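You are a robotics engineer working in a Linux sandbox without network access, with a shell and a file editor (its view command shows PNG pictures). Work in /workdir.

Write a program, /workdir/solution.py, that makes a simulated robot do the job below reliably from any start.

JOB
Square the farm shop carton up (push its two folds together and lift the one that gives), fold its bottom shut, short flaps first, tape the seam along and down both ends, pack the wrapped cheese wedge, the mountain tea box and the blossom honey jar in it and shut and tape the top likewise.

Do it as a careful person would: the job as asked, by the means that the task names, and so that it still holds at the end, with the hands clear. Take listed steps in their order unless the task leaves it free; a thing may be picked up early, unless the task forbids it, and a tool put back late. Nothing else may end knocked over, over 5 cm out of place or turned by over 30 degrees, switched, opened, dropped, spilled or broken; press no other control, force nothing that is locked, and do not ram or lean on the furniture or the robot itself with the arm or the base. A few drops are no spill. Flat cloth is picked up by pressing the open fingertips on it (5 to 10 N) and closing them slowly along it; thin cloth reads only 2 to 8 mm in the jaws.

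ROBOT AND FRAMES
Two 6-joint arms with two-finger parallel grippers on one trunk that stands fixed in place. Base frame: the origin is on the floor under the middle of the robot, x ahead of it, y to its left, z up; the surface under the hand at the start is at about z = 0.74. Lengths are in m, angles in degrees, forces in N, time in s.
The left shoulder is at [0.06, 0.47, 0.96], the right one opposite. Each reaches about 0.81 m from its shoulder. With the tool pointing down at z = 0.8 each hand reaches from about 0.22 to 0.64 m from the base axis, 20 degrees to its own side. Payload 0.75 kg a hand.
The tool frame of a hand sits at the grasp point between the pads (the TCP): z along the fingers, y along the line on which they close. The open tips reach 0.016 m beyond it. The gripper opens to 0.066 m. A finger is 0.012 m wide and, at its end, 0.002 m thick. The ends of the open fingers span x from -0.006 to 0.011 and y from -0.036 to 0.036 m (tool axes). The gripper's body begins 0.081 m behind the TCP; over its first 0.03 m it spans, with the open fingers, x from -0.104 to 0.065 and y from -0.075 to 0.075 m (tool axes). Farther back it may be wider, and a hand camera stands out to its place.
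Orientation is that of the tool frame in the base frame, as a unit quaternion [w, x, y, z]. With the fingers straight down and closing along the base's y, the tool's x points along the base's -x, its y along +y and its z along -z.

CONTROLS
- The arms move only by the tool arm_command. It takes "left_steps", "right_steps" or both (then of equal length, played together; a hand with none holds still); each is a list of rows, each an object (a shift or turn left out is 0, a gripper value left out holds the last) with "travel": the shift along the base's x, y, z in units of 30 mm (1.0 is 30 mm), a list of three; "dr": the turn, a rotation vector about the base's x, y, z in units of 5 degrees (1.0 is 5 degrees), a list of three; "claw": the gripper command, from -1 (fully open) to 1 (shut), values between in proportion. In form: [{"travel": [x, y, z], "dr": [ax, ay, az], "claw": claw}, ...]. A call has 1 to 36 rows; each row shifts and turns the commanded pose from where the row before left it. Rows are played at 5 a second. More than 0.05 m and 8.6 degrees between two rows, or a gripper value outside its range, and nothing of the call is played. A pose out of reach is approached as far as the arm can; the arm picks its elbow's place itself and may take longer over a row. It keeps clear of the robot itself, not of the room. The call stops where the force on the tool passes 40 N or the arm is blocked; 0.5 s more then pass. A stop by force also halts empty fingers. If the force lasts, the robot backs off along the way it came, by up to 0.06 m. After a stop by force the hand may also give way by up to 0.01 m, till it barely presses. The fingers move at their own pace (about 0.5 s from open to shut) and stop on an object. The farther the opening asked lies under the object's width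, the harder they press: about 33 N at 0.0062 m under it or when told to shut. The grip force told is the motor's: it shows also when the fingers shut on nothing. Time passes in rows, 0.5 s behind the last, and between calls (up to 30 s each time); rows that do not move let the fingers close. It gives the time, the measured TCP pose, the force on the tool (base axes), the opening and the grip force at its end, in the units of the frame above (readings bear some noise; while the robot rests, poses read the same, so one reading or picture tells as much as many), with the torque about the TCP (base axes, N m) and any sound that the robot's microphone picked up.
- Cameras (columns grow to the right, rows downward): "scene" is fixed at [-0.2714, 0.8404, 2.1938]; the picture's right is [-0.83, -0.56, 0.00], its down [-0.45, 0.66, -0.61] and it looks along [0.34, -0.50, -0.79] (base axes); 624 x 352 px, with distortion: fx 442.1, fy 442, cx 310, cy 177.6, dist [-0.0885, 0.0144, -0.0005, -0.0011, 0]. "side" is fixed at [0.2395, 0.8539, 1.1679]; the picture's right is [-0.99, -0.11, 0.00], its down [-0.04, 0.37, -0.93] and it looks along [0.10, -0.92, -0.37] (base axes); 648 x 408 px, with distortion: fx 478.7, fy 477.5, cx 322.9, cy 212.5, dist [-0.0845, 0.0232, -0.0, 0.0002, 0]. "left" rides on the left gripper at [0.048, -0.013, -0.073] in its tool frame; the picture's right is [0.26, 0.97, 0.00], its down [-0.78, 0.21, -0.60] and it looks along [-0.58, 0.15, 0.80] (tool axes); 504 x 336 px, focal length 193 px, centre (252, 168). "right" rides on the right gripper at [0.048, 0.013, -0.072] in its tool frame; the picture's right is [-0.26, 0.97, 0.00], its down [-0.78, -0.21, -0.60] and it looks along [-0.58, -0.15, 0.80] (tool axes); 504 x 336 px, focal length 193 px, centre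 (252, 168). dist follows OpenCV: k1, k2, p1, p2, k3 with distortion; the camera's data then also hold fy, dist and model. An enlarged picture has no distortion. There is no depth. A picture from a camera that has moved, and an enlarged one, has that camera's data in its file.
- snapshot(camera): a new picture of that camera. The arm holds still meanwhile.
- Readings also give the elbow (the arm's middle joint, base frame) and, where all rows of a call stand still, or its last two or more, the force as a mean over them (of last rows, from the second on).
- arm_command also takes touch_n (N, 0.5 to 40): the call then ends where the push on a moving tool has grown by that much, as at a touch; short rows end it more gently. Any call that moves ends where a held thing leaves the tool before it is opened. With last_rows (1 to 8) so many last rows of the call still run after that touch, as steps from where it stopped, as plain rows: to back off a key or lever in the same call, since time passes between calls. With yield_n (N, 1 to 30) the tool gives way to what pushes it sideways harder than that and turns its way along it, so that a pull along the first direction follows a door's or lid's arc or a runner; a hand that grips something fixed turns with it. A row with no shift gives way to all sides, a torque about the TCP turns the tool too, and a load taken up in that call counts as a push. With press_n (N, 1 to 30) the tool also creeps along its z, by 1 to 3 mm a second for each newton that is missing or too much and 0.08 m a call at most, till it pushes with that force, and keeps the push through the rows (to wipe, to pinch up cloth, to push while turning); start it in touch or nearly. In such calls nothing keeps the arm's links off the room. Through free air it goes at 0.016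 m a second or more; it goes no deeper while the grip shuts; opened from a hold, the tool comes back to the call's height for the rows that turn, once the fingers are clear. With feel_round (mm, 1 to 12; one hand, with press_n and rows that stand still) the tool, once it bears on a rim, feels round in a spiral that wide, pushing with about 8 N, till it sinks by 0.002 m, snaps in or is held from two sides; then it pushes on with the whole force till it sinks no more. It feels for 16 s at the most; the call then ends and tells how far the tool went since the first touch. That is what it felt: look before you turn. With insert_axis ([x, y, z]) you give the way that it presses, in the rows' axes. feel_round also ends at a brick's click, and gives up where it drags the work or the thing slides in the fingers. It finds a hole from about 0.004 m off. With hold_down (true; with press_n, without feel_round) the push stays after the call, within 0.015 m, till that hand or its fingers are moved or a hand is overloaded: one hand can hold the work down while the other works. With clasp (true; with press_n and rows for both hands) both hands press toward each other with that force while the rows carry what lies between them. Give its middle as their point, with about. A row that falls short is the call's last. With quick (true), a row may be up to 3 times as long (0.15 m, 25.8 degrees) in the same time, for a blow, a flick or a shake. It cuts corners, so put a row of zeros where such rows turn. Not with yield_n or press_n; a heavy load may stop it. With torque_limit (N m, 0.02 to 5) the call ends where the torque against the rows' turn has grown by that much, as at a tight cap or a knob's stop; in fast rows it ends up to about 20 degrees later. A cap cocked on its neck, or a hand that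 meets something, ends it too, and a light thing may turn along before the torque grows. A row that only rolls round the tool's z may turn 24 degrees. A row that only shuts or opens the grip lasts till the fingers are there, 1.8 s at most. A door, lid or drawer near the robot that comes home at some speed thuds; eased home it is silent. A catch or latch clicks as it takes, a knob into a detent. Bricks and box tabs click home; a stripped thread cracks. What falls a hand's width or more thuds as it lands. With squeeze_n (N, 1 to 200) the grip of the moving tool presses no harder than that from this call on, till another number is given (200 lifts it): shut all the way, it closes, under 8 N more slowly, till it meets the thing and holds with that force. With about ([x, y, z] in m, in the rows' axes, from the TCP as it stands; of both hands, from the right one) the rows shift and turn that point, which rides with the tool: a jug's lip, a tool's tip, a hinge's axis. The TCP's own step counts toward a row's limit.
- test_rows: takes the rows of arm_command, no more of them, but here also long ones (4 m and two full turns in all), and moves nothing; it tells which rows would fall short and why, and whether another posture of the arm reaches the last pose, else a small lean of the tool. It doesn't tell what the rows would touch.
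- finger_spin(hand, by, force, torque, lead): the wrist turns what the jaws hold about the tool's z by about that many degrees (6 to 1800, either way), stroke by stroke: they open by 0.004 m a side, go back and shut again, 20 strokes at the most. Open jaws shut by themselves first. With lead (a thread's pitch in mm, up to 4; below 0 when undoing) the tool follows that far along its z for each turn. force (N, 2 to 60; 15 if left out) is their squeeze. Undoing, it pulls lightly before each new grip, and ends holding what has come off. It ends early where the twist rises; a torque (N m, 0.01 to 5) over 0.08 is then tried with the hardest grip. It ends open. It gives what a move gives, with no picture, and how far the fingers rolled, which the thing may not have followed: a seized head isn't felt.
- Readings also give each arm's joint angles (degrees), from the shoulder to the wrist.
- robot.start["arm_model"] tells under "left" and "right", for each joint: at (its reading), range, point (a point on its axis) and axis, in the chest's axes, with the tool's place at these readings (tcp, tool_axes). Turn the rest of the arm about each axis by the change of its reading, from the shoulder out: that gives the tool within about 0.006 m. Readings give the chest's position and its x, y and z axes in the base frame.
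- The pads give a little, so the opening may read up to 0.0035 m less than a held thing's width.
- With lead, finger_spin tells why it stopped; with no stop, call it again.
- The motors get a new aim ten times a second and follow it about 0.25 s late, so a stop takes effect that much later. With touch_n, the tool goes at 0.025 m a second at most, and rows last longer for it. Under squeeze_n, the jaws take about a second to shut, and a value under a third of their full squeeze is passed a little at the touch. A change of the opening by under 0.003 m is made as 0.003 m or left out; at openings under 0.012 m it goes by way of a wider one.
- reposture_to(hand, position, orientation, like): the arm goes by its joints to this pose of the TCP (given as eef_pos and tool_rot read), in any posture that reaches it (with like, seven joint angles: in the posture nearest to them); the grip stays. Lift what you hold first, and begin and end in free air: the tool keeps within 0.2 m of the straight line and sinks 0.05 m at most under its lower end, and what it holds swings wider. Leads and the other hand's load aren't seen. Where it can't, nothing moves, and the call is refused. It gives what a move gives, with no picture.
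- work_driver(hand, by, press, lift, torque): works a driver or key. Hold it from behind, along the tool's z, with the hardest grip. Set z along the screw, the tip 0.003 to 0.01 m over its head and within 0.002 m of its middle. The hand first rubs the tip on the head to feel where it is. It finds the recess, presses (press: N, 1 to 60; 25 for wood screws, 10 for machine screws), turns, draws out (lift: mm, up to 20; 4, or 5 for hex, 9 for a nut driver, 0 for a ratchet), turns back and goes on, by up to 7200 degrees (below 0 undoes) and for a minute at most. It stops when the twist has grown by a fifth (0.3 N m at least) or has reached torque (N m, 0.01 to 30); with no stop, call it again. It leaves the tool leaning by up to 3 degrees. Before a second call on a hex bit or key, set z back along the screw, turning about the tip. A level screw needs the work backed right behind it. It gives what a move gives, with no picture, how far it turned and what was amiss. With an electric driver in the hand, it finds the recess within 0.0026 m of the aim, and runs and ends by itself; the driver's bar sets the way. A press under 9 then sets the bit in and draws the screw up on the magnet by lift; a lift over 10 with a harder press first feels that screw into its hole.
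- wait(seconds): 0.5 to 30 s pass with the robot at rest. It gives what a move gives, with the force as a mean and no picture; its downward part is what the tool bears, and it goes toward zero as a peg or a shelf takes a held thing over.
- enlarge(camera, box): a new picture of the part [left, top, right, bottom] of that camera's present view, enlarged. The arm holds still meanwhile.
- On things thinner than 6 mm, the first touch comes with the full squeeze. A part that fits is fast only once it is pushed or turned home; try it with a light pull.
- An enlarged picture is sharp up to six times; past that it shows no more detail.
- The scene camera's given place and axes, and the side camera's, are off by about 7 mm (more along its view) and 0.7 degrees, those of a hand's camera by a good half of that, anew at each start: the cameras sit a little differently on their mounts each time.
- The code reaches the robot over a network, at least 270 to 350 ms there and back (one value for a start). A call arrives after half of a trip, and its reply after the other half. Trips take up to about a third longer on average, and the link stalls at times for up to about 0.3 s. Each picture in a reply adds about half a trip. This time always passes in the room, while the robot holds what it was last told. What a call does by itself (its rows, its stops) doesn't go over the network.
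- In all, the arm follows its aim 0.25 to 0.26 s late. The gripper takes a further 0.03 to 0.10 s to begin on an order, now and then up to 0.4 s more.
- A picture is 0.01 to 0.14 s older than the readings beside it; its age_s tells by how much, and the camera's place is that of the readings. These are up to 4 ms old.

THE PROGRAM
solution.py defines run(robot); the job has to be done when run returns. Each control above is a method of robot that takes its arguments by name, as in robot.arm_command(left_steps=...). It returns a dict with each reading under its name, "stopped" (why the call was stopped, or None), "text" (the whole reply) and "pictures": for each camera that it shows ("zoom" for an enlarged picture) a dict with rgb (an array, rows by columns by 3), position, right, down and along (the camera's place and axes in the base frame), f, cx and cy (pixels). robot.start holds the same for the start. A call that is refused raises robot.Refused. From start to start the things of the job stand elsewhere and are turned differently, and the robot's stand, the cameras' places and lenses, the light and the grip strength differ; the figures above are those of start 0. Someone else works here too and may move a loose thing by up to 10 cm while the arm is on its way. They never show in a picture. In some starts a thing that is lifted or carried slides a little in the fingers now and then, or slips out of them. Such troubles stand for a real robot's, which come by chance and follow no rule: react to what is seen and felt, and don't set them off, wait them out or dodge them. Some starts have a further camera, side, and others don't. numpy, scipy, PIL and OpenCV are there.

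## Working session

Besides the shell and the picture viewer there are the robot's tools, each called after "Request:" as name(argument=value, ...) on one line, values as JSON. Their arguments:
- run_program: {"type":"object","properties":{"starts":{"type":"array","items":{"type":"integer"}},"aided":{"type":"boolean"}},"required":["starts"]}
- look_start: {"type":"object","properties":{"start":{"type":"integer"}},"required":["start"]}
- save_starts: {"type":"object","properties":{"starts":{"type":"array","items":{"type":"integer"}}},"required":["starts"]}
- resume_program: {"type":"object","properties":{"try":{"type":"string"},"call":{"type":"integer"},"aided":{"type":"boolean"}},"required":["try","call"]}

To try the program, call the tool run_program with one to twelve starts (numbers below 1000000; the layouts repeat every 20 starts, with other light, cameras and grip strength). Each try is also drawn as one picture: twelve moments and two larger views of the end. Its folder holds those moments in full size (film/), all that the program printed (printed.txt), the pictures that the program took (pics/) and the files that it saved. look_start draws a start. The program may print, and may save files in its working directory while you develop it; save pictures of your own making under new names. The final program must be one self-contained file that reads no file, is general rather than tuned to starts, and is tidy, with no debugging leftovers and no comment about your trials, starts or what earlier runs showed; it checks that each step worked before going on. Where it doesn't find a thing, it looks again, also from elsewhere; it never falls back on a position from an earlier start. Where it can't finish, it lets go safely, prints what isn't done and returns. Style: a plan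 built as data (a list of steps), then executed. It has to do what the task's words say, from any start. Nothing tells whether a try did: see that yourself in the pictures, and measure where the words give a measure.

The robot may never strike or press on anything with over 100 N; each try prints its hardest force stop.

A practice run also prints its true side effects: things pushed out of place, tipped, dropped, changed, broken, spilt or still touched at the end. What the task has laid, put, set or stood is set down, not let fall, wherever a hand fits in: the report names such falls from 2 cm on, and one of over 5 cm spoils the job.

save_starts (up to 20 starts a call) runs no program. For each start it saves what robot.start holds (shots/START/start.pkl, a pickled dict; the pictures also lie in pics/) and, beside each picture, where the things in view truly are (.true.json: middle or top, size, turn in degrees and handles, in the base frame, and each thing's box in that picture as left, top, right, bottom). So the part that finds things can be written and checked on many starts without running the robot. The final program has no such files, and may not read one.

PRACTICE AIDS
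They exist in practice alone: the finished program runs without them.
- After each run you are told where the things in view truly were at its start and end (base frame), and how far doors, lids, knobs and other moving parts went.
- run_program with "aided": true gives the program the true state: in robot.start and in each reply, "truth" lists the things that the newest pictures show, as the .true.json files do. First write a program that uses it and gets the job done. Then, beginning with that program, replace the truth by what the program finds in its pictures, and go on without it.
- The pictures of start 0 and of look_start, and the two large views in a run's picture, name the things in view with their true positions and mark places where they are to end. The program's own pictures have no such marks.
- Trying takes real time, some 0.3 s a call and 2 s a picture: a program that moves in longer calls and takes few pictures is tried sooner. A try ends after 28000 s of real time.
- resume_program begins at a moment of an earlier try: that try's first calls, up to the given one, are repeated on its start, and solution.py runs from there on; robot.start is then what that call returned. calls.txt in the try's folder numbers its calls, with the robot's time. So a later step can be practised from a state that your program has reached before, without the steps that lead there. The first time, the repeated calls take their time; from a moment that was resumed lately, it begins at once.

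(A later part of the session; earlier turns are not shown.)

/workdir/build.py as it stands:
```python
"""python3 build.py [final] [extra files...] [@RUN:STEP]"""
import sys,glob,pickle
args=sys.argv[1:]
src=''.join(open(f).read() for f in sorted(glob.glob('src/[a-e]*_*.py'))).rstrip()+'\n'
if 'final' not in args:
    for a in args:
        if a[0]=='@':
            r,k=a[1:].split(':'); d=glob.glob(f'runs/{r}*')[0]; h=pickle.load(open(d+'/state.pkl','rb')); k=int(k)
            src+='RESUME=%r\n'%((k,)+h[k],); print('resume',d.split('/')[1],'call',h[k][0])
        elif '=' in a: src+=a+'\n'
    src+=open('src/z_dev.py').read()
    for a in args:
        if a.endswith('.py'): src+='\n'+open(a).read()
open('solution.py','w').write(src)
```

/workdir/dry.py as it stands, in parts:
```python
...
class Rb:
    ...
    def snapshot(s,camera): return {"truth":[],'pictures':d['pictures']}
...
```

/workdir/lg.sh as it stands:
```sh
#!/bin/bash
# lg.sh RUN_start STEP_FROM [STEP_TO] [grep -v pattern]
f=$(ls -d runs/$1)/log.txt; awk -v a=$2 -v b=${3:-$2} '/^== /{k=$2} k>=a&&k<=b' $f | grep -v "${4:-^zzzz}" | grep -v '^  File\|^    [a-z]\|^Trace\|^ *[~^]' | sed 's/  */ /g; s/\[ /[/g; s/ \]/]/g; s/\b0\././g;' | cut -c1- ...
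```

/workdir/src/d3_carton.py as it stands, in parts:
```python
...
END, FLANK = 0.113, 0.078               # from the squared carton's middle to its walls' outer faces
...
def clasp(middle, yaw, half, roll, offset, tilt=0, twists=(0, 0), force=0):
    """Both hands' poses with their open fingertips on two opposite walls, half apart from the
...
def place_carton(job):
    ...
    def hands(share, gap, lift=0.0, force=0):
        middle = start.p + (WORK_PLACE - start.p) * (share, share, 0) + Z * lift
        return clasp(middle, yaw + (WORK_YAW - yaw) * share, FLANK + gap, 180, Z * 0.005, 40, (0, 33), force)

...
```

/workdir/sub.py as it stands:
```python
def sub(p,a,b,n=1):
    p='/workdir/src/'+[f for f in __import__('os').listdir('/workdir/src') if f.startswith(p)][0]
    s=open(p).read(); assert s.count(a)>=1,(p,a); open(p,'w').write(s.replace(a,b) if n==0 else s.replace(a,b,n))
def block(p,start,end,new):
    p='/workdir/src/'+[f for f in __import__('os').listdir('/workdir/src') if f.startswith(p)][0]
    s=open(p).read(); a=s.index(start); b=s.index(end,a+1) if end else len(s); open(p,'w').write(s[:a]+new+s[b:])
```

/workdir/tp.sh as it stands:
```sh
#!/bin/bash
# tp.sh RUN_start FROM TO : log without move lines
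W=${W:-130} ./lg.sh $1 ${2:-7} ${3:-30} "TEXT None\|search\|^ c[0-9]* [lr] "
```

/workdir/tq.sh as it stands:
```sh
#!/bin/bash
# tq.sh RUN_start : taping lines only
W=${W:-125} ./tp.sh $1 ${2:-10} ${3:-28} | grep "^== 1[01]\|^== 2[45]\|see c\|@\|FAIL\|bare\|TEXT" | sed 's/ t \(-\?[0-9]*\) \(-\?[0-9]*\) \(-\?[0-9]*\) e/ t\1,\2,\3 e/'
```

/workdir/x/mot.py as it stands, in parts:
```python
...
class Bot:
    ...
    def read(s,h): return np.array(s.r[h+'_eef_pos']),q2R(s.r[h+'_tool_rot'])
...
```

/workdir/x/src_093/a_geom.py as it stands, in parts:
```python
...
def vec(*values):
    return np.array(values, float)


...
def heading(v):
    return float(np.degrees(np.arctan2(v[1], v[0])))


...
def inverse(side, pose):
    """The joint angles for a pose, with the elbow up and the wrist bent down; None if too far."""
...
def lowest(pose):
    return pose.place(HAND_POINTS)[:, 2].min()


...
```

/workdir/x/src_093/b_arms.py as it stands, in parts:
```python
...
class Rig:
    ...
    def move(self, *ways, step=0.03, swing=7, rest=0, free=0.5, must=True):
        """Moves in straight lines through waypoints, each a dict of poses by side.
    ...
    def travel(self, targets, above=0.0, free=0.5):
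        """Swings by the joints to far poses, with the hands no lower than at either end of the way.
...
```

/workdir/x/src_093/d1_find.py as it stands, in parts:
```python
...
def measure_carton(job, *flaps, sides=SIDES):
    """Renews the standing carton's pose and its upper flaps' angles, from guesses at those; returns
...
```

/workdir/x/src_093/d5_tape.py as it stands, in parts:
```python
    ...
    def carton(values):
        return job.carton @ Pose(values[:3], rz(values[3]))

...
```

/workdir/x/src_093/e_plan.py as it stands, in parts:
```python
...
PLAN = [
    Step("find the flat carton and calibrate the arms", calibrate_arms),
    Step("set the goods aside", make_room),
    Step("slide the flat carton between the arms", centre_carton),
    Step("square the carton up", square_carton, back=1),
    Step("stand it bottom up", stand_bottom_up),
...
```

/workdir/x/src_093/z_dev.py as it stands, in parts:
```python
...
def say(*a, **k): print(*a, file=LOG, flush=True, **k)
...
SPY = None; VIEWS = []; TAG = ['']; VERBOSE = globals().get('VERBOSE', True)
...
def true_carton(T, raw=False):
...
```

View /workdir/v/a.png

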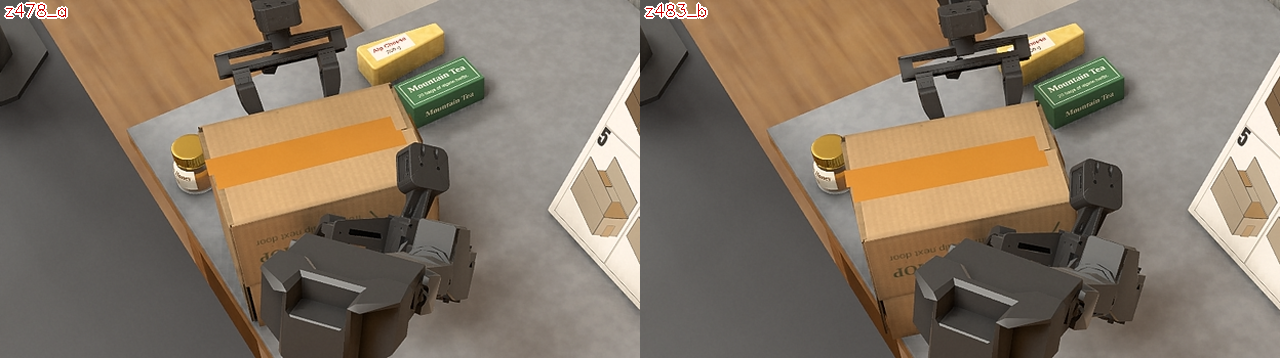

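```bash
cd /workdir; cat > x/p1.py <<'E'
def _t(job):
    rig=job.rig
    def tr(tag=''):
        r=SPY.snapshot(camera='scene'); say('   TRUE',tag,true_carton(SPY.fresh))
    for tilt,tw,lift,d in ((18,(-12,33),0,.02),(40,(0,33),.012,.02),(28,(0,33),0,-.02),(40,(0,0),0,-.02)):
        measure_carton(job,(90,90,90,90))
        start, yaw = job.carton, heading(job.carton.R[:, 0])
        def hands(share, gap, lift=0.0, force=0):
            return clasp(start.p + start.R @ X * d * share + Z * lift, yaw, FLANK + gap, 180, Z * 0.005, tilt, tw, force)
        try:
            rig.travel(hands(0, 0.06, 0.06), above=start.p[2] + 0.14)
            rig.move(hands(0, 0.04), hands(0, 0.01), step=0.02, rest=2)
            rig.move(hands(0, -0.003, force=8), step=0.004, rest=2, free=0); tr((tilt,tw,lift,d))
            rig.move(hands(0, -0.003, lift, force=8),hands(1, -0.003, lift, force=8), step=0.004, rest=2, free=0); tr()
            rig.move(hands(1, -0.003, force=8), hands(1, 0.012), step=0.004, free=0)
            rig.move(hands(1, 0.04), hands(1, 0.06, 0.06), step=0.02)
        except Failed as e: say('FAILED',e)
    raise Stop
PLAN[14].action=_t
E
python3 build.py x/p1.py @093_start23:14
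```

```text
resume 093_start23 call 468
```

Request:
resume_program(try="093_start23", call=468, aided=true)

```text
start 23: the program ran to its end; ended at 1240 s after 45 calls; force stops 0; side effects: none; picture: runs/096_start23/film.png
truly, at the start (base frame, m): farm shop carton middle [0.387, -0.204, 0.742], turned -103.0 degrees; wrapped cheese wedge middle [0.381, 0.008, 0.76], turned -59.0 degrees; farm shop carton inside top [0.343, -0.194, 0.818], turned -103.0 degrees; mountain tea box middle [0.609, 0.056, 0.76], turned 54.0 degrees; blossom honey jar middle [0.504, 0.011, 0.771], turned -97.0 degrees; farm shop carton left wall middle [0.395, -0.17, 0.748], turned to 2.0 degrees (shut 90.0, open 0.0); farm shop carton left bottom flap middle [0.312, -0.151, 0.748], turned to 0.0 degrees (shut 90.0, open 0.0); farm shop carton front bottom flap middle [0.3, -0.184, 0.742], turned to 0.0 degrees (shut 90.0, open 0.0); farm shop carton back wall middle [0.353, -0.35, 0.751], turned to 178.0 degrees (shut 90.0, open 0.0); farm shop carton back bottom flap middle [0.266, -0.33, 0.751], turned to 0.0 degrees (shut 90.0, open 0.0); farm shop carton left top flap middle [0.477, -0.189, 0.748], turned to 0.0 degrees (shut 90.0, open 0.0); farm shop carton front top flap middle [0.473, -0.224, 0.742], turned to 0.0 degrees (shut 90.0, open 0.0); farm shop carton back top flap middle [0.439, -0.37, 0.751], turned to 0.0 degrees (shut 90.0, open 0.0); leaflet middle [0.691, -0.281, 0.873], turned -90.0 degrees
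truly, at the end (base frame, m): farm shop carton middle [0.338, -0.063, 0.866], turned -15.0 degrees; wrapped cheese wedge middle [0.583, 0.258, 0.76], turned 0.0 degrees; farm shop carton inside top [0.357, 0.011, 0.911], turned -15.0 degrees; mountain tea box middle [0.583, 0.166, 0.76], turned 0.0 degrees; blossom honey jar middle [0.252, 0.214, 0.771], turned -97.0 degrees; farm shop carton back wall middle [0.372, 0.087, 0.866], turned to 88.1 degrees (shut 90.0, open 0.0); farm shop carton back bottom flap middle [0.362, 0.05, 0.917], turned to 90.4 degrees (shut 90.0, open 0.0); farm shop carton front bottom flap middle [0.348, -0.026, 0.917], turned to 90.3 degrees (shut 90.0, open 0.0); farm shop carton left bottom flap middle [0.284, 0.032, 0.91], turned to 95.2 degrees (shut 90.0, open 0.0); farm shop carton back top flap middle [0.371, 0.086, 0.778], turned to 0.8 degrees (shut 90.0, open 0.0); farm shop carton front top flap middle [0.338, -0.063, 0.778], turned to -0.3 degrees (shut 90.0, open 0.0); farm shop carton right bottom flap middle [0.426, -0.008, 0.91], turned to 95.0 degrees (shut 90.0, open 0.0); farm shop carton left wall middle [0.247, 0.04, 0.866], turned to 91.9 degrees (shut 90.0, open 0.0); farm shop carton right wall middle [0.463, -0.016, 0.866], turned to 91.9 degrees (shut 90.0, open 0.0); farm shop carton left top flap middle [0.247, 0.04, 0.782], turned to 0.0 degrees (shut 90.0, open 0.0); farm shop carton right top flap middle [0.463, -0.017, 0.782], turned to -0.0 degrees (shut 90.0, open 0.0)
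truly, parts that move: farm shop carton left wall turns from 90 (shut) to 0 (open) degrees: 2 at the start, 2 to 91.9 on the way, 91.9 at the end; farm shop carton left bottom flap turns from 90 (shut) to 0 (open) degrees: 0 at the start, 0 to 95.2 on the way, 95.2 at the end; farm shop carton front bottom flap turns from 90 (shut) to 0 (open) degrees: 0 at the start, 0 to 90.4 on the way, 90.3 at the end; farm shop carton back wall turns from 90 (shut) to 0 (open) degrees: 178 at the start, 88.1 to 178 on the way, 88.1 at the end; farm shop carton back bottom flap turns from 90 (shut) to 0 (open) degrees: 0 at the start, 0 to 90.5 on the way, 90.4 at the end; farm shop carton left top flap turns from 90 (shut) to 0 (open) degrees: 0 at the start, 0 to 0 on the way, 0 at the end; farm shop carton front top flap turns from 90 (shut) to 0 (open) degrees: 0 at the start, -0.5 to 0 on the way, -0.3 at the end; farm shop carton back top flap turns from 90 (shut) to 0 (open) degrees: 0 at the start, 0 to 1.6 on the way, 0.8 at the end
calls 513
```

```bash
cd /workdir; W=140 ./lg.sh 096_start23 14 14 | grep -B2 "TRUE [(\[]\|TRUE \[\|FAIL" | grep -v "^--"
```

```text
 c475 r [.314 -.071 .865] e [2.9 -1.6 2.1] [.3 -.6 -.4] F [-7 -14 6] w .066 q [40 29 128 127 60 -124]
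 c475 l [.358 .112 .863] e [4.6 3.8 -.7] [.3 -.1 .7] F [-4 14 5] w .0655 q [-28 32 116 -96 64 160]
 TRUE (18, (-12, 33), 0, .02) [.338 .018 .867] hd -14.0 Zz -1.00 th 92 bbf=90 btf=2 fbf=90 lbf=95 rbf=95
 c477 r [.331 -.074 .865] e [.7 -.1 2.2] [.4 -.7 -.1] F [-8 -10 5] w .066 q [38 30 126 124 60 -122]
 c477 l [.377 .108 .863] e [4.2 5.1 -.3] [.4 -.2 .8] F [-7 11 4] w .0655 q [-27 34 111 -94 64 158]
 TRUE [.355 .015 .867] hd -13.9 Zz -1.00 th 92 bbf=90 fbf=90 lbf=95 rbf=95
 c486 r [.333 -.075 .868] e [.6 -1.9 -.3] [.2 -.2 .] F [-7 -12 3] w .0659 q [37 26 114 84 49 -86]
 c486 l [.374 .104 .87] e [3. 2.9 .3] [.1 -.3 .2] F [-6 12 2] w .0655 q [-32 27 105 -67 51 119]
 TRUE (40, (0, 33), .012, .02) [.354 .013 .867] hd -14.4 Zz -1.00 th 92 bbf=90 fbf=90 lbf=95 rbf=95
 c488 r [.353 -.078 .88] e [1.1 -.6 -.2] [.2 -.3 -.3] F [-9 -10 2] w .0659 q [35 26 110 80 50 -82]
 c488 l [.394 .101 .882] e [2.9 4.5 .5] [-.2 -.2 .1] F [-7 11 2] w .0655 q [-31 28 100 -64 54 115]
 TRUE [.355 .014 .867] hd -14.5 Zz -1.00 th 92 bbf=90 fbf=90 lbf=95 rbf=95
 c497 r [.335 -.074 .867] e [4. -1.3 1.] [-. -.6 -.1] F [-7 -13 3] w .0659 q [37 27 121 107 51 -107]
 c497 l [.376 .107 .865] e [3.4 4. -1.3] [.1 -.4 .5] F [-2 10 2] w .0655 q [-28 31 108 -81 58 134]
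 TRUE (28, (0, 33), 0, -.02) [.356 .015 .868] hd -14.2 Zz -1.00 th 92 bbf=90 fbf=90 lbf=95 rbf=95
 c499 r [.312 -.07 .864] e [.4 -1.5 -1.7] [-.2 -.4 .1] F [5 -2 -7] w .0659 q [40 26 124 111 51 -110]
 c499 l [.355 .112 .864] e [1.3 4.1 -2.1] [.1 -.2 .1] F [10 2 -7] w .0655 q [-29 29 113 -83 58 137]
 TRUE [.355 .014 .867] hd -14.5 Zz -1.00 th 92 bbf=90 fbf=90 lbf=95 rbf=95
 c508 r [.331 -.074 .87] e [1.8 -2.2 .3] [-.4 -.6 .3] F [-8 -14 2] w .0659 q [46 17 122 102 22 -122]
 c508 l [.376 .104 .869] e [3.2 2.8 -.1] [-.1 -.3 .2] F [-6 13 3] w .0655 q [-32 27 105 -67 51 119]
 TRUE (40, (0, 0), 0, -.02) [.355 .013 .866] hd -14.4 Zz -1.00 th 92 bbf=90 fbf=90 lbf=95 rbf=95
 c510 r [.311 -.069 .868] e [.8 -1.5 -1.5] [-.3 -.2 .3] F [6 0 -4] w .0659 q [49 16 125 109 21 -126]
 c510 l [.356 .11 .868] e [2.9 3.9 -1.8] [-. .2 .] F [11 1 -5] w .0655 q [-32 25 110 -69 50 121]
 TRUE [.355 .013 .866] hd -14.4 Zz -1.00 th 92 bbf=90 fbf=90 lbf=95 rbf=95
```

```bash
cd /workdir; cat > t57.py <<'E'
import numpy as np,sys,types
S=types.ModuleType('S'); sys.modules['S']=S; import glob
exec(compile(''.join(open(f).read() for f in sorted(glob.glob('src/[a-e]*_*.py'))),'s','exec'),S.__dict__)
if __name__=='__main__':
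  for side,tws in (('left',(-12,-25,-40,0,15)),('right',(0,15,33,45,-15))):
    for tw in tws:
      for z in (S.BOTTOM_UP,S.UPRIGHT):
        Q=[];n=0
        for x in (.31,.36,.41):
          for y in (-.065,-.015,.035):
            for yaw in (-33,-18,-3):
              for gap,lift in ((0,0),(.06,.06)):
                p=S.clasp(S.vec(x,y,z+lift),yaw,S.FLANK+gap,180,S.Z*.005,18,(tw,tw))[side]; q=S.inverse(side,p)
                if q is None: n+=1
                else: Q.append(q)
        Q=np.array(Q); print(side,tw,round(z,2),n,Q.min(0).round().astype(int),Q.max(0).round().astype(int),'low %.3f'%S.lowest(S.clasp(S.vec(x,y,z),yaw,S.FLANK,180,S.Z*.005,18,(tw,tw))[side]))
E
python3 t57.py; cat src/d4_flaps.py
```

```text
left -12 0.87 0 [ -45   11   46 -124   53  118] [-13  64 138 -68  95 172] low 0.841
left -12 0.79 0 [ -45   27   43 -129   56 -180] [-13  74 137 -68  93 177] low 0.767
left -25 0.87 0 [ -46   11   54 -132   52 -179] [-13  61 141 -71  92 178] low 0.827
left -25 0.79 0 [ -46   28   51 -136   56 -178] [-13  71 140 -71  89 180] low 0.753
left -40 0.87 0 [ -48   11   60 -140   53 -180] [-13  59 144 -75  89 179] low 0.811
left -40 0.79 0 [ -48   29   57 -144   58 -179] [-13  69 142 -75  87 178] low 0.737
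left 0 0.87 0 [ -43   13   36 -117   54  102] [-13  68 135 -66  99 157] low 0.850
left 0 0.79 0 [ -43   28   32 -122   58  108] [-13  79 135 -66  96 169] low 0.776
left 15 0.87 1 [ -42   15   22 -110   57   85] [-13  77 132 -65 105 139] low 0.838
left 15 0.79 2 [ -42   29   37 -115   60   97] [-13  76 131 -64 102 150] low 0.764
right 0 0.87 0 [  10   -7  108 -177   41 -180] [ 74  36 166 179  68 180] low 0.850
right 0 0.79 0 [  10   24  104 -177   55 -180] [ 74  48 164 179  82 180] low 0.776
right 15 0.87 0 [  10   -6  104 -179   43 -169] [  70   38  166  176   72 -120] low 0.838
right 15 0.79 0 [  10   24  101 -180   57 -167] [  70   49  164  177   83 -132] low 0.764
right 33 0.87 0 [   9   -2  100   82   48 -145] [  65   41  166  178   77 -101] low 0.818
right 33 0.79 0 [   9   27   96   85   60 -150] [  65   52  163  178   86 -112] low 0.744
right 45 0.87 0 [   9    1   98   81   53 -133] [ 62  43 165 171  81 -89] low 0.806
right 45 0.79 0 [   9   29   93   83   64 -140] [ 62  54 162 172  90 -99] low 0.732
right -15 0.87 0 [  11   -6  111 -179   42 -179] [ 78  35 165 179  66 179] low 0.838
right -15 0.79 0 [  11   24  108 -179   56 -180] [ 78  47 164 180  82 179] low 0.764


# ---------------------------------------------------------------------------------------------
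# Steps: the flaps, and packing
# ---------------------------------------------------------------------------------------------

# The fingertips' way over a short flap: inward from its wall, up from its hinge, and their lean.
# The flaps spring back by over a third, so they are pushed far down into the carton.
BOTTOM_TUCK = [(-0.04, 0.08, 30), (-0.012, 0.06, 30), (0.012, 0.058, 30), (0.03, 0.052, 30), (0.05, 0.025, 25),
               (0.052, 0.003, 20), (0.043, -0.024, 15), (0.03, -0.038, 8), (0.02, -0.04, 0), (0.014, -0.04, -6)]
TOP_TUCK = [(-0.025, 0.11, 30), (-0.018, 0.06, 28), (0.01, 0.058, 25), (0.03, 0.052, 22), (0.05, 0.025, 18),
            (0.052, 0.003, 14), (0.046, -0.018, 10), (0.04, -0.03, 8), (0.032, -0.036, 6), (0.028, -0.039, 6)]

# A long flap's angle, and for each hand the distance from the hinge, the lean across the seam,
# the place along the seam and the lean along it.
CLOSING = vec((-60, 0.06, 35, 0, 0, 0.06, 45, 0, 0),
              (25, 0.064, 35, 0, 0, 0.064, 35, 0, 0),
              (60, 0.058, 35, 0, 0, 0.055, 38, 0, 0),
              (75, 0.056, 33, -0.02, 10, 0.05, 40, 0.02, 0),
              (90, 0.052, 25, -0.045, 20, 0.05, 40, 0.045, 0))
STRADDLE = 0.06                 # the left hand's opening, with a fingertip on either long flap


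def fold_short_flaps(job, way, ends, hand):
    """Folds both short flaps at once, so that their pushes cancel, and lets the creases set."""
    def hands(inward, up, lean):
        return {side: job.carton @ tips_at((end * (END - inward), 0, SHORT_HINGE + up), hand(end, lean), opening=0)
                for side, end in ends.items()}

    rig = job.rig
    rig.travel(hands(*way[0]), above=job.carton.p[2] + LONG_HINGE + FLAP + 0.015)
    rig.move(hands(*way[1]), rest=2)
    rig.move(*(hands(*stop) for stop in way[2:]), step=0.006, rest=2, free=0)
    rig.wait(15)
    depth = max(rig[side].pose.place(TIP)[2] for side in SIDES) - job.carton.p[2] - SHORT_HINGE
    rig.move(*(hands(*stop) for stop in way[-2:4:-1]), hands(0.045, 0.04, way[4][2]), hands(0.02, 0.1, 28),
             step=0.012, free=0)
    if depth > -0.012:
        raise Failed("the short flaps would not go down")


def fold_bottom_short_flaps(job):
    fold_short_flaps(job, BOTTOM_TUCK, {"left": 1, "right": -1}, lambda end, lean: leaning(90 + 90 * end, lean, -90))
    measure_carton(job, (0, 95, 0, 95))


def fold_top_short_flaps(job):
    place_carton(job)
    fold_short_flaps(job, TOP_TUCK, {"left": -1, "right": 1}, lambda end, lean: leaning(90 * end, lean, 90 - 90 * end))
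    measure_carton(job, (job.flaps[0], 80, job.flaps[2], 80))


def by_long_flap(side, angle, radius, face=1):
    """Where fingertips touch a long flap's outer face, or its inner one, in the carton's frame."""
    return vec(0, SIDES[side] * (FLANK - BOARD / 2 - radius * sin(angle) + face * 0.005 * cos(angle)),
               LONG_HINGE + radius * cos(angle) + face * 0.003 * sin(angle))


def closing(job, side, angle, aside=0.0):
    """The pose in which a hand has pushed its long flap to an angle, at least so far along the seam."""
    columns = CLOSING.T[1:5] if side == "left" else CLOSING.T[5:]
    radius, lean, along, slant = (np.interp(angle, CLOSING[:, 0], column) for column in columns)
    point = by_long_flap(side, angle, radius) - X * SIDES[side] * max(abs(along), aside)
    if side == "left":
        return job.carton @ tips_at(point, rx(-lean) @ leaning(0, slant, 0), TIP + Y * STRADDLE / 2, opening=STRADDLE)
    return job.carton @ tips_at(point, leaning(90, lean, 90), opening=0)


def take_over_flaps(job):
    """The left hand sets a fingertip on each long flap, which frees the right hand."""
    def straddle(lean, along, slant, press):
        return job.carton @ tips_at((along, STRADDLE / 2, LONG_HINGE), rx(-lean) @ leaning(0, slant, 0),
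                                    TIP + Y * STRADDLE / 2 - X * 0.0055, push=Z * -press)

    rig, right = job.rig, closing(job, "right", 90, 0.06)
    rig.move({"left": straddle(12, -0.06, 25, 2), "right": right}, {"left": straddle(0, -0.07, 35, 10)},
             step=0.006, swing=4, rest=2, free=0)
    rig.move({"right": right + Z * 0.02}, {"right": right.back(0.09) + Z * 0.03}, step=0.02)
    if rig["left"].lag[2] > 0.014:
        raise Failed("the long flaps would not shut")
    rig.move({"left": rig["left"].aim + rig["left"].lag * (1, 1, 0)}, rest=1, free=0)
    measure_carton(job, (90, 90, 90, 90), sides=["right"])


def fold_both_long_flaps(job):
    """Folds both long flaps at once, so that their pushes cancel."""
    rig = job.rig
    start = {side: closing(job, side, min(job.flaps[1 + s], 0) - 14) for side, s in SIDES.items()}
    rig.travel({side: pose.back(0.05) for side, pose in start.items()}, above=ALOFT)
    rig.move(start, step=0.015, rest=2)
    rig.move(*({side: closing(job, side, angle) for side in SIDES} for angle in (10, 25, 45, 60, 75, 90)),
             step=0.006, swing=4, rest=1, free=0)
    take_over_flaps(job)


def fold_top_long_flaps(job):
    """The goods keep the top's short flaps from taking a full set, so the left hand holds them
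    down till the right long flap covers them; then it folds its own."""
    def holder(height, lean):
        return job.carton @ tips_at((0, 0.035, LONG_HINGE + height), leaning(-90, lean, 90), opening=WIDE)

    def sweep(side, first, last, aside=0.0):
        angles = np.linspace(first, last, int(abs(last - first) / 15) + 2)
        rig.move(*({side: closing(job, side, angle, aside)} for angle in angles), step=0.006, swing=4, rest=1, free=0)

    if job.flaps[2] > 35:
        fold_both_long_flaps(job)
        return
    rig = job.rig
    start = {side: min(job.flaps[1 + s], 0) - 17 for side, s in SIDES.items()}
    rig.travel({"left": holder(0.09, 12), "right": closing(job, "right", start["right"]).back(0.06)}, above=0.93)
    rig.move({"left": holder(0.03, 8), "right": closing(job, "right", start["right"])}, step=0.015, rest=2)
    rig.move({"left": holder(-0.033, 8)}, step=0.006, rest=1, free=0)
    sweep("right", start["right"], 56)
    rig.move({"left": holder(0.02, 10)}, {"left": holder(0.1, 20) + job.carton.R @ Y * 0.03}, step=0.012, free=0)
    rig.travel({"left": closing(job, "left", start["left"], 0.04).back(0.06)}, above=0.93)
    sweep("right", 56, 90)
    rig.move({"left": closing(job, "left", start["left"], 0.04)}, step=0.015, rest=2)
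    sweep("left", start["left"], 90, 0.04)
    take_over_flaps(job)


def spread_long_flaps(job):
    """Bends the top's long flaps outward, to let a hand into the carton."""
    def hands(angle, radius):
        return {side: job.carton @ tips_at(by_long_flap(side, angle, radius, -1), leaning(-90 * s, 15, 90 * s),
                                           opening=WIDE) for side, s in SIDES.items()}

    rig = job.rig
    for _ in range(2):
        place_carton(job)
        inward = max(job.flaps[0], job.flaps[2], 0)
        rig.travel(hands(inward + 5, 0.11), above=0.94)
        rig.move(hands(inward + 10, 0.1), hands(inward + 15, 0.06), rest=2)
        rig.move(*(hands(angle, 0.055) for angle in (-10, -30, -50, -65, -75)), step=0.006, rest=4, free=0)
        rig.move(*(hands(angle, 0.055) for angle in (-50, -30, -5)), hands(-5, 0.12), step=0.012, free=0)
        measure_carton(job, (-33, 0, -33, 0))
        if max(job.flaps[0], job.flaps[2]) < -15:
            return
    raise Failed("the top's long flaps would not stay spread")


def is_packed(job, thing):
    """Whether more of a thing's colour shows in the carton than before it was first fetched."""
    views = measure_carton(job)
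    opening = job.carton.place(block([-LENGTH / 2, LENGTH / 2], [-WIDTH / 2, WIDTH / 2], [LONG_HINGE]))
    pixels = sum((view.evidence(thing.parts[0][0])[view.cover([opening])] > 0).sum() for view in views)
    return pixels > job.colour_inside.setdefault(thing, pixels) + 200


def pack(job, thing, along, roll):
    """Sets one of the goods down across the carton. Near its ends the hand rolls to clear the flaps."""
    rig = job.rig
    if is_packed(job, thing):
        return
    place_carton(job)
    if thing not in job.places:
        find(job, thing)
    for _ in range(5):
        set_aside(job, [thing])
        grip = packing_grip(job, thing, job.places[thing])
        if lift_good(job, "left", thing, grip):
            break
    else:
        raise Failed(f"the {thing.name} could not be picked up")
    rig.move({"left": raised("left", rig["left"].aim, headroom(job))})
    floor = vec(along, -0.003, BOARD * 2 - LONG_HINGE)
    across = rz(-90 - heading(-grip.R[:, 0]))
    lowered = Pose(floor + Z * thing.room[1] * abs(sin(roll)), ry(-roll) @ across)

    def hand(height):
        way = vec(-along * np.clip(height * 2.7, 0, 0.42), 0, height)
        return raised("left", job.carton @ (lowered + way) @ in_hand.inverted, 0)

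    in_hand = job.held.pose
    rig.travel({"left": hand(0.18)}, above=0.95)
    measure_held(job)
    in_hand = job.held.pose
    if norm(turn_of(in_hand.R @ grip.R)) > 15:
        raise Failed(f"the {thing.name} has turned in the fingers")
    rig.move({"left": hand(0.08)}, {"left": hand(0.02)}, step=0.012, rest=1)
    rig.move({"left": hand(0)}, step=0.005, rest=2, free=0)
    let_go(job)
    rig.move({"left": hand(0.015).back(0.02)}, {"left": hand(0.08)}, {"left": hand(0.18)}, step=0.015, free=0)
    if not is_packed(job, thing):
        raise Failed(f"the {thing.name} is not in the carton")
```

```bash
cd /workdir; cat > x/e53.py <<'E'
from sub import *
sub('d3',"FLANK + gap, 180, Z * 0.005, 40, (0, 33), force)","FLANK + gap, 180, Z * -0.011, 18, (0, 33), force)")
sub('d3',"""start.p[2] + 0.14)
        rig.move(hands(0, 0.04), hands(0, 0.01), step=0.02, rest=2)
        rig.move(*(hands(share, -0.003, force=8) for share in np.linspace(0, 1, 6)), hands(1, 0.012),
""","""start.p[2] + 0.14)
        rig.move(hands(0, 0.04), hands(0, 0.01), step=0.02, rest=2)
        rig.move(hands(0, -0.002, force=8), step=0.003, rest=1, free=0)
        rig.move(*(hands(share, -0.002, force=8) for share in np.linspace(0, 1, 6)), hands(1, 0.012),
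""")
E
PYTHONPATH=. python3 x/e53.py; for r in 093_start1 093_start16 093_start17; do for k in 10 24; do echo $r $k; ./tq.sh $r $k $k | cut -c1-118| awk '/c[0-9]+ 128 0 -12|f0/{p=1} /see/{n++} n>=3' | head -11; done; done
```

```text
093_start1 10
 see c228 3 -0 6 -6 3 7 54/75 62 c0.7 | 126 -0 -16 p77 ax -2 7 | @125 0 -16 p77 ax -1 7 C -5 6 1
c230 128 0 -12 f0 t0,-1,0 e 2 3 -13 M0.4 @139 7 -24 p73 ax -6 6 C -6 6 1 R
 see c233 5 -0 7 -4 3 3 51/77 60 c0.6 | 140 8 -25 p73 ax -5 6 | @140 7 -24 p73 ax -4 6 C -6 5 1
 see c238 7 -0 9 -5 3 2 50/58 58 c0.6 | 100 15 11 p70 ax -1 -4 | @97 16 15 p70 ax -2 -5 C -6 6 1
.c241 102 0 12 f10 t-8,-15,0 e 1 1 -8 M-.4 @91 -8 14 p72 ax -3 -14 C -6 6 1 R
 see c244 7 -0 8 -3 3 1 50/64 59 c0.7 | 94 -9 11 p71 ax -3 -14 | @93 -7 14 p71 ax -3 -14 C -6 6 1
c246 102 0 12 f10 t-2,-4,0 e 0 1 -7 M-.2 @100 3 14 p71 ax -4 -14 C -6 6 1 R
.c249 88 0 12 f10 t-2,-4,0 e 3 -2 -7 M-.2 @92 1 14 p70 ax -3 -14 C -6 6 1 R
.. see c254 7 -0 7 -4 3 1 53/64 58 c0.7 | 81 -3 11 p70 ax -3 -13 | @80 -3 14 p70 ax -2 -13 C -6 6 1
c256 67 0 12 f10 t-2,3,0 e 4 -0 -7 M-.5 @74 5 14 p70 ax -2 -13 C -6 6 1 R
..c260 46 0 12 f10 t-2,3,0 e 5 -1 -6 M-.4 @54 4 14 p70 ax -3 -13 C -6 6 1 R
093_start1 24
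 see c510 6 -0 0 -8 -1 5 56/78 55 c0.6 | 127 -4 -20 p79 ax -1 8 | @125 -3 -19 p79 ax 1 8 C -4 6 1
c512 128 0 -12 f0 t0,1,0 e -2 2 -13 M0.3 @130 10 -23 p74 ax -2 6 C -5 6 1 R
 see c515 5 -0 1 -8 -1 2 48/75 53 c0.6 | 133 9 -24 p74 ax -1 7 | @131 11 -22 p74 ax -3 6 C -5 6 1
 see c520 8 -0 1 -8 -1 2 50/55 50 c0.7 | 107 15 10 p69 ax 1 -4 | @105 15 14 p69 ax 1 -4 C -5 6 1
.c523 102 0 12 f10 t-10,-10,0 e 1 -1 -8 M-.3 @100 1 12 p69 ax 1 -6 C -5 6 1 R
 see c526 7 -0 0 -8 -1 3 52/59 54 c0.7 | 104 -1 10 p69 ax 1 -5 | @100 1 12 p70 ax 2 -6 C -5 6 1
...c531 81 0 12 f10 t-11,-5,0 e 5 -2 -8 M-.3 @87 -1 12 p68 ax 2 -4 C -5 6 1 R
. see c535 8 -0 1 -8 -2 2 48/56 58 c0.7 | 80 -0 9 p68 ax 2 -5 | @76 2 12 p69 ax 1 -6 C -5 6 1
c537 67 0 12 f10 t-11,-3,0 e 3 -1 -8 M-.1 @67 4 12 p69 ax 2 -5 C -5 6 1 R
..c541 46 0 12 f10 t-11,-3,0 e 4 -1 -9 M-.3 @49 4 12 p68 ax 1 -6 C -5 6 1 R
..c545 25 0 12 f10 t-11,-3,0 e 4 -1 -8 M-.4 @27 4 13 p68 ax 1 -8 C -5 6 1 R
093_start16 10
 see c213 7 0 -1 -10 -2 7 49/73 52 c0.8 | 125 -1 -18 p77 ax 1 9 | @123 2 -18 p78 ax 2 8 C -2 -2 -1
c215 128 0 -12 f0 t0,2,0 e -1 4 -13 M0.3 @137 8 -24 p73 ax -2 7 C -2 -2 -1 R
 see c218 10 0 3 -10 -2 3 49/77 52 c0.8 | 138 6 -27 p73 ax 0 8 | @136 8 -23 p73 ax -0 7 C -2 -2 -1
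 see c223 11 1 2 -8 -2 3 45/52 47 c0.9 | 106 17 13 p69 ax 1 -4 | @99 15 17 p70 ax 2 -4 C -2 -2 -1
.c226 102 0 12 f10 t-13,-13,0 e 2 1 -7 M-.4 @88 -8 14 p71 ax -2 -14 C -2 -2 -1 R
 see c229 10 1 1 -8 -2 1 46/59 48 c0.8 | 89 -9 11 p71 ax 0 -13 | @88 -7 15 p71 ax -2 -14 C -2 -2 -1
..... see c237 9 1 1 -8 -2 1 46/60 45 c0.8 | 81 -2 11 p70 ax 1 -12 | @79 -1 14 p70 ax 0 -13 C -2 -2 -1
c239 67 0 12 f10 t-3,4,0 e 6 -1 -6 M-.0 @73 5 14 p70 ax 0 -13 C -2 -2 -1 R
..c243 46 0 12 f10 t-3,4,0 e 6 -1 -6 M-.4 @53 5 14 p70 ax 2 -13 C -2 -2 -1 R
..c247 25 0 12 f10 t-3,4,0 e 6 -1 -7 M-.4 @32 5 14 p69 ax 1 -13 C -2 -2 -1 R
.c254 30 0 12 f10 t0,4,0 e -2 1 -2 M-.8 @22 7 14 p46 ax -1 -13 C -2 0 -1 
093_start16 24
 see c487 3 0 4 -7 2 9 47/70 70 c0.5 | 129 -2 -20 p76 ax -1 9 | @124 -7 -17 p77 ax -2 8 C -0 1 0
c489 128 0 -12 f0 t0,1,0 e -1 3 -11 M0.2 @147 3 -19 p71 ax -4 6 C -4 1 0 R
 see c492 4 0 5 -7 2 5 44/72 57 c0.5 | 145 6 -22 p71 ax -3 7 | @147 3 -18 p70 ax -4 6 C -4 1 0
 see c497 5 1 6 -7 2 3 42/54 61 c0.5 | 98 16 12 p69 ax 1 -4 | @95 10 16 p70 ax -2 -5 C -4 2 1
.c500 102 0 12 f10 t-12,-9,0 e 1 -0 -7 M-.5 @92 -12 13 p71 ax -2 -10 C -4 2 1 R
 see c503 7 0 6 -7 2 1 48/54 60 c0.5 | 92 -5 9 p71 ax -0 -9 | @92 -12 13 p71 ax -2 -10 C -4 2 1
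...c508 81 0 12 f10 t-4,-1,0 e 5 -2 -9 M-.3 @84 -10 13 p71 ax -2 -9 C -4 2 1 R
. see c512 6 0 6 -6 2 2 47/59 56 c0.5 | 80 -3 9 p70 ax -1 -9 | @77 -9 13 p71 ax -3 -10 C -4 2 1
.c515 60 0 12 f10 t-4,3,0 e 6 -2 -8 M-.1 @69 -2 13 p70 ax -2 -9 C -4 2 1 R
..c519 39 0 12 f10 t-4,3,0 e 5 -2 -8 M-.5 @47 1 14 p69 ax -3 -11 C -4 2 1 R
..c523 18 0 12 f10 t-4,3,0 e 5 -2 -9 M-.3 @25 1 13 p69 ax -3 -12 C -4 2 1 R
093_start17 10
 see c223 4 0 5 -9 2 8 47/76 56 c0.8 | 124 -1 -23 p78 ax 1 9 | @124 -1 -21 p78 ax 1 8 C 6 5 0
c225 128 0 -12 f0 t0,3,0 e 1 4 -13 M0.3 @142 7 -21 p72 ax -1 7 C 7 5 0 R
 see c228 4 0 5 -11 2 5 49/75 56 c0.8 | 144 8 -23 p72 ax 1 8 | @142 7 -20 p72 ax -1 7 C 7 5 0
 see c233 6 0 6 -8 2 1 55/56 47 c0.8 | 94 16 10 p71 ax 1 -3 | @89 14 13 p72 ax 0 -4 C 7 5 0
.c236 102 0 12 f10 t-7,-13,0 e 3 -1 -7 M-.3 @92 -10 15 p72 ax -1 -14 C 7 5 0 R
 see c239 6 0 7 -7 2 -0 43/63 60 c0.8 | 91 -9 9 p73 ax -0 -12 | @92 -10 15 p72 ax -1 -14 C 7 5 1
..... see c247 5 0 7 -6 1 1 38/58 59 c0.8 | 84 -4 10 p70 ax -0 -12 | @84 -5 14 p70 ax -1 -13 C 7 5 0
..c251 53 0 12 f10 t2,5,0 e 6 -2 -10 M-.2 @71 1 14 p68 ax -1 -13 C 7 5 0 R
.c254 39 0 12 f10 t2,5,0 e 5 -2 -9 M-.2 @56 1 14 p68 ax -1 -13 C 7 5 0 R
..c258 18 0 12 f10 t2,5,0 e 5 -1 -8 M-.4 @37 2 14 p67 ax -1 -13 C 7 5 0 R
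093_start17 24
 see c496 3 0 4 -8 1 8 44/73 56 c0.8 | 125 -2 -20 p78 ax -0 9 | @127 -3 -17 p77 ax 0 8 C 7 4 0
c498 128 0 -12 f0 t0,1,0 e -0 3 -13 M0.3 @134 7 -23 p74 ax -3 6 C 8 4 0 R
 see c501 5 0 5 -10 1 4 46/74 44 c0.8 | 141 5 -24 p72 ax -0 8 | @136 6 -22 p73 ax -4 6 C 8 4 0
 see c506 7 0 6 -8 1 2 47/58 63 c0.8 | 101 12 11 p69 ax 1 -3 | @97 11 15 p70 ax -1 -4 C 8 5 0
.c509 102 0 12 f10 t-11,-7,0 e 2 -1 -9 M-.4 @96 -4 12 p70 ax -0 -7 C 8 5 0 R
 see c512 5 0 6 -7 1 2 48/61 59 c0.7 | 98 -4 8 p70 ax 0 -6 | @94 -4 12 p71 ax -1 -7 C 8 5 0
....c518 74 0 12 f10 t-8,-0,0 e 7 -3 -9 M-.2 @83 -5 12 p68 ax 2 -6 C 8 4 0 R
 see c521 5 0 5 -7 -0 3 43/56 57 c0.7 | 86 -4 10 p68 ax 1 -5 | @81 -5 12 p69 ax 1 -6 C 8 4 0
..c525 53 0 12 f10 t-8,3,0 e 5 -2 -9 M-.4 @63 -4 11 p68 ax 3 -4 C 8 4 0 R
.c528 39 0 12 f10 t-8,3,0 e 6 -2 -9 M-.2 @47 -4 12 p68 ax 2 -5 C 8 4 0 R
..c532 18 0 12 f10 t-8,3,0 e 5 -2 -9 M-.2 @27 -4 12 p68 ax 2 -6 C 8 4 0 R
```

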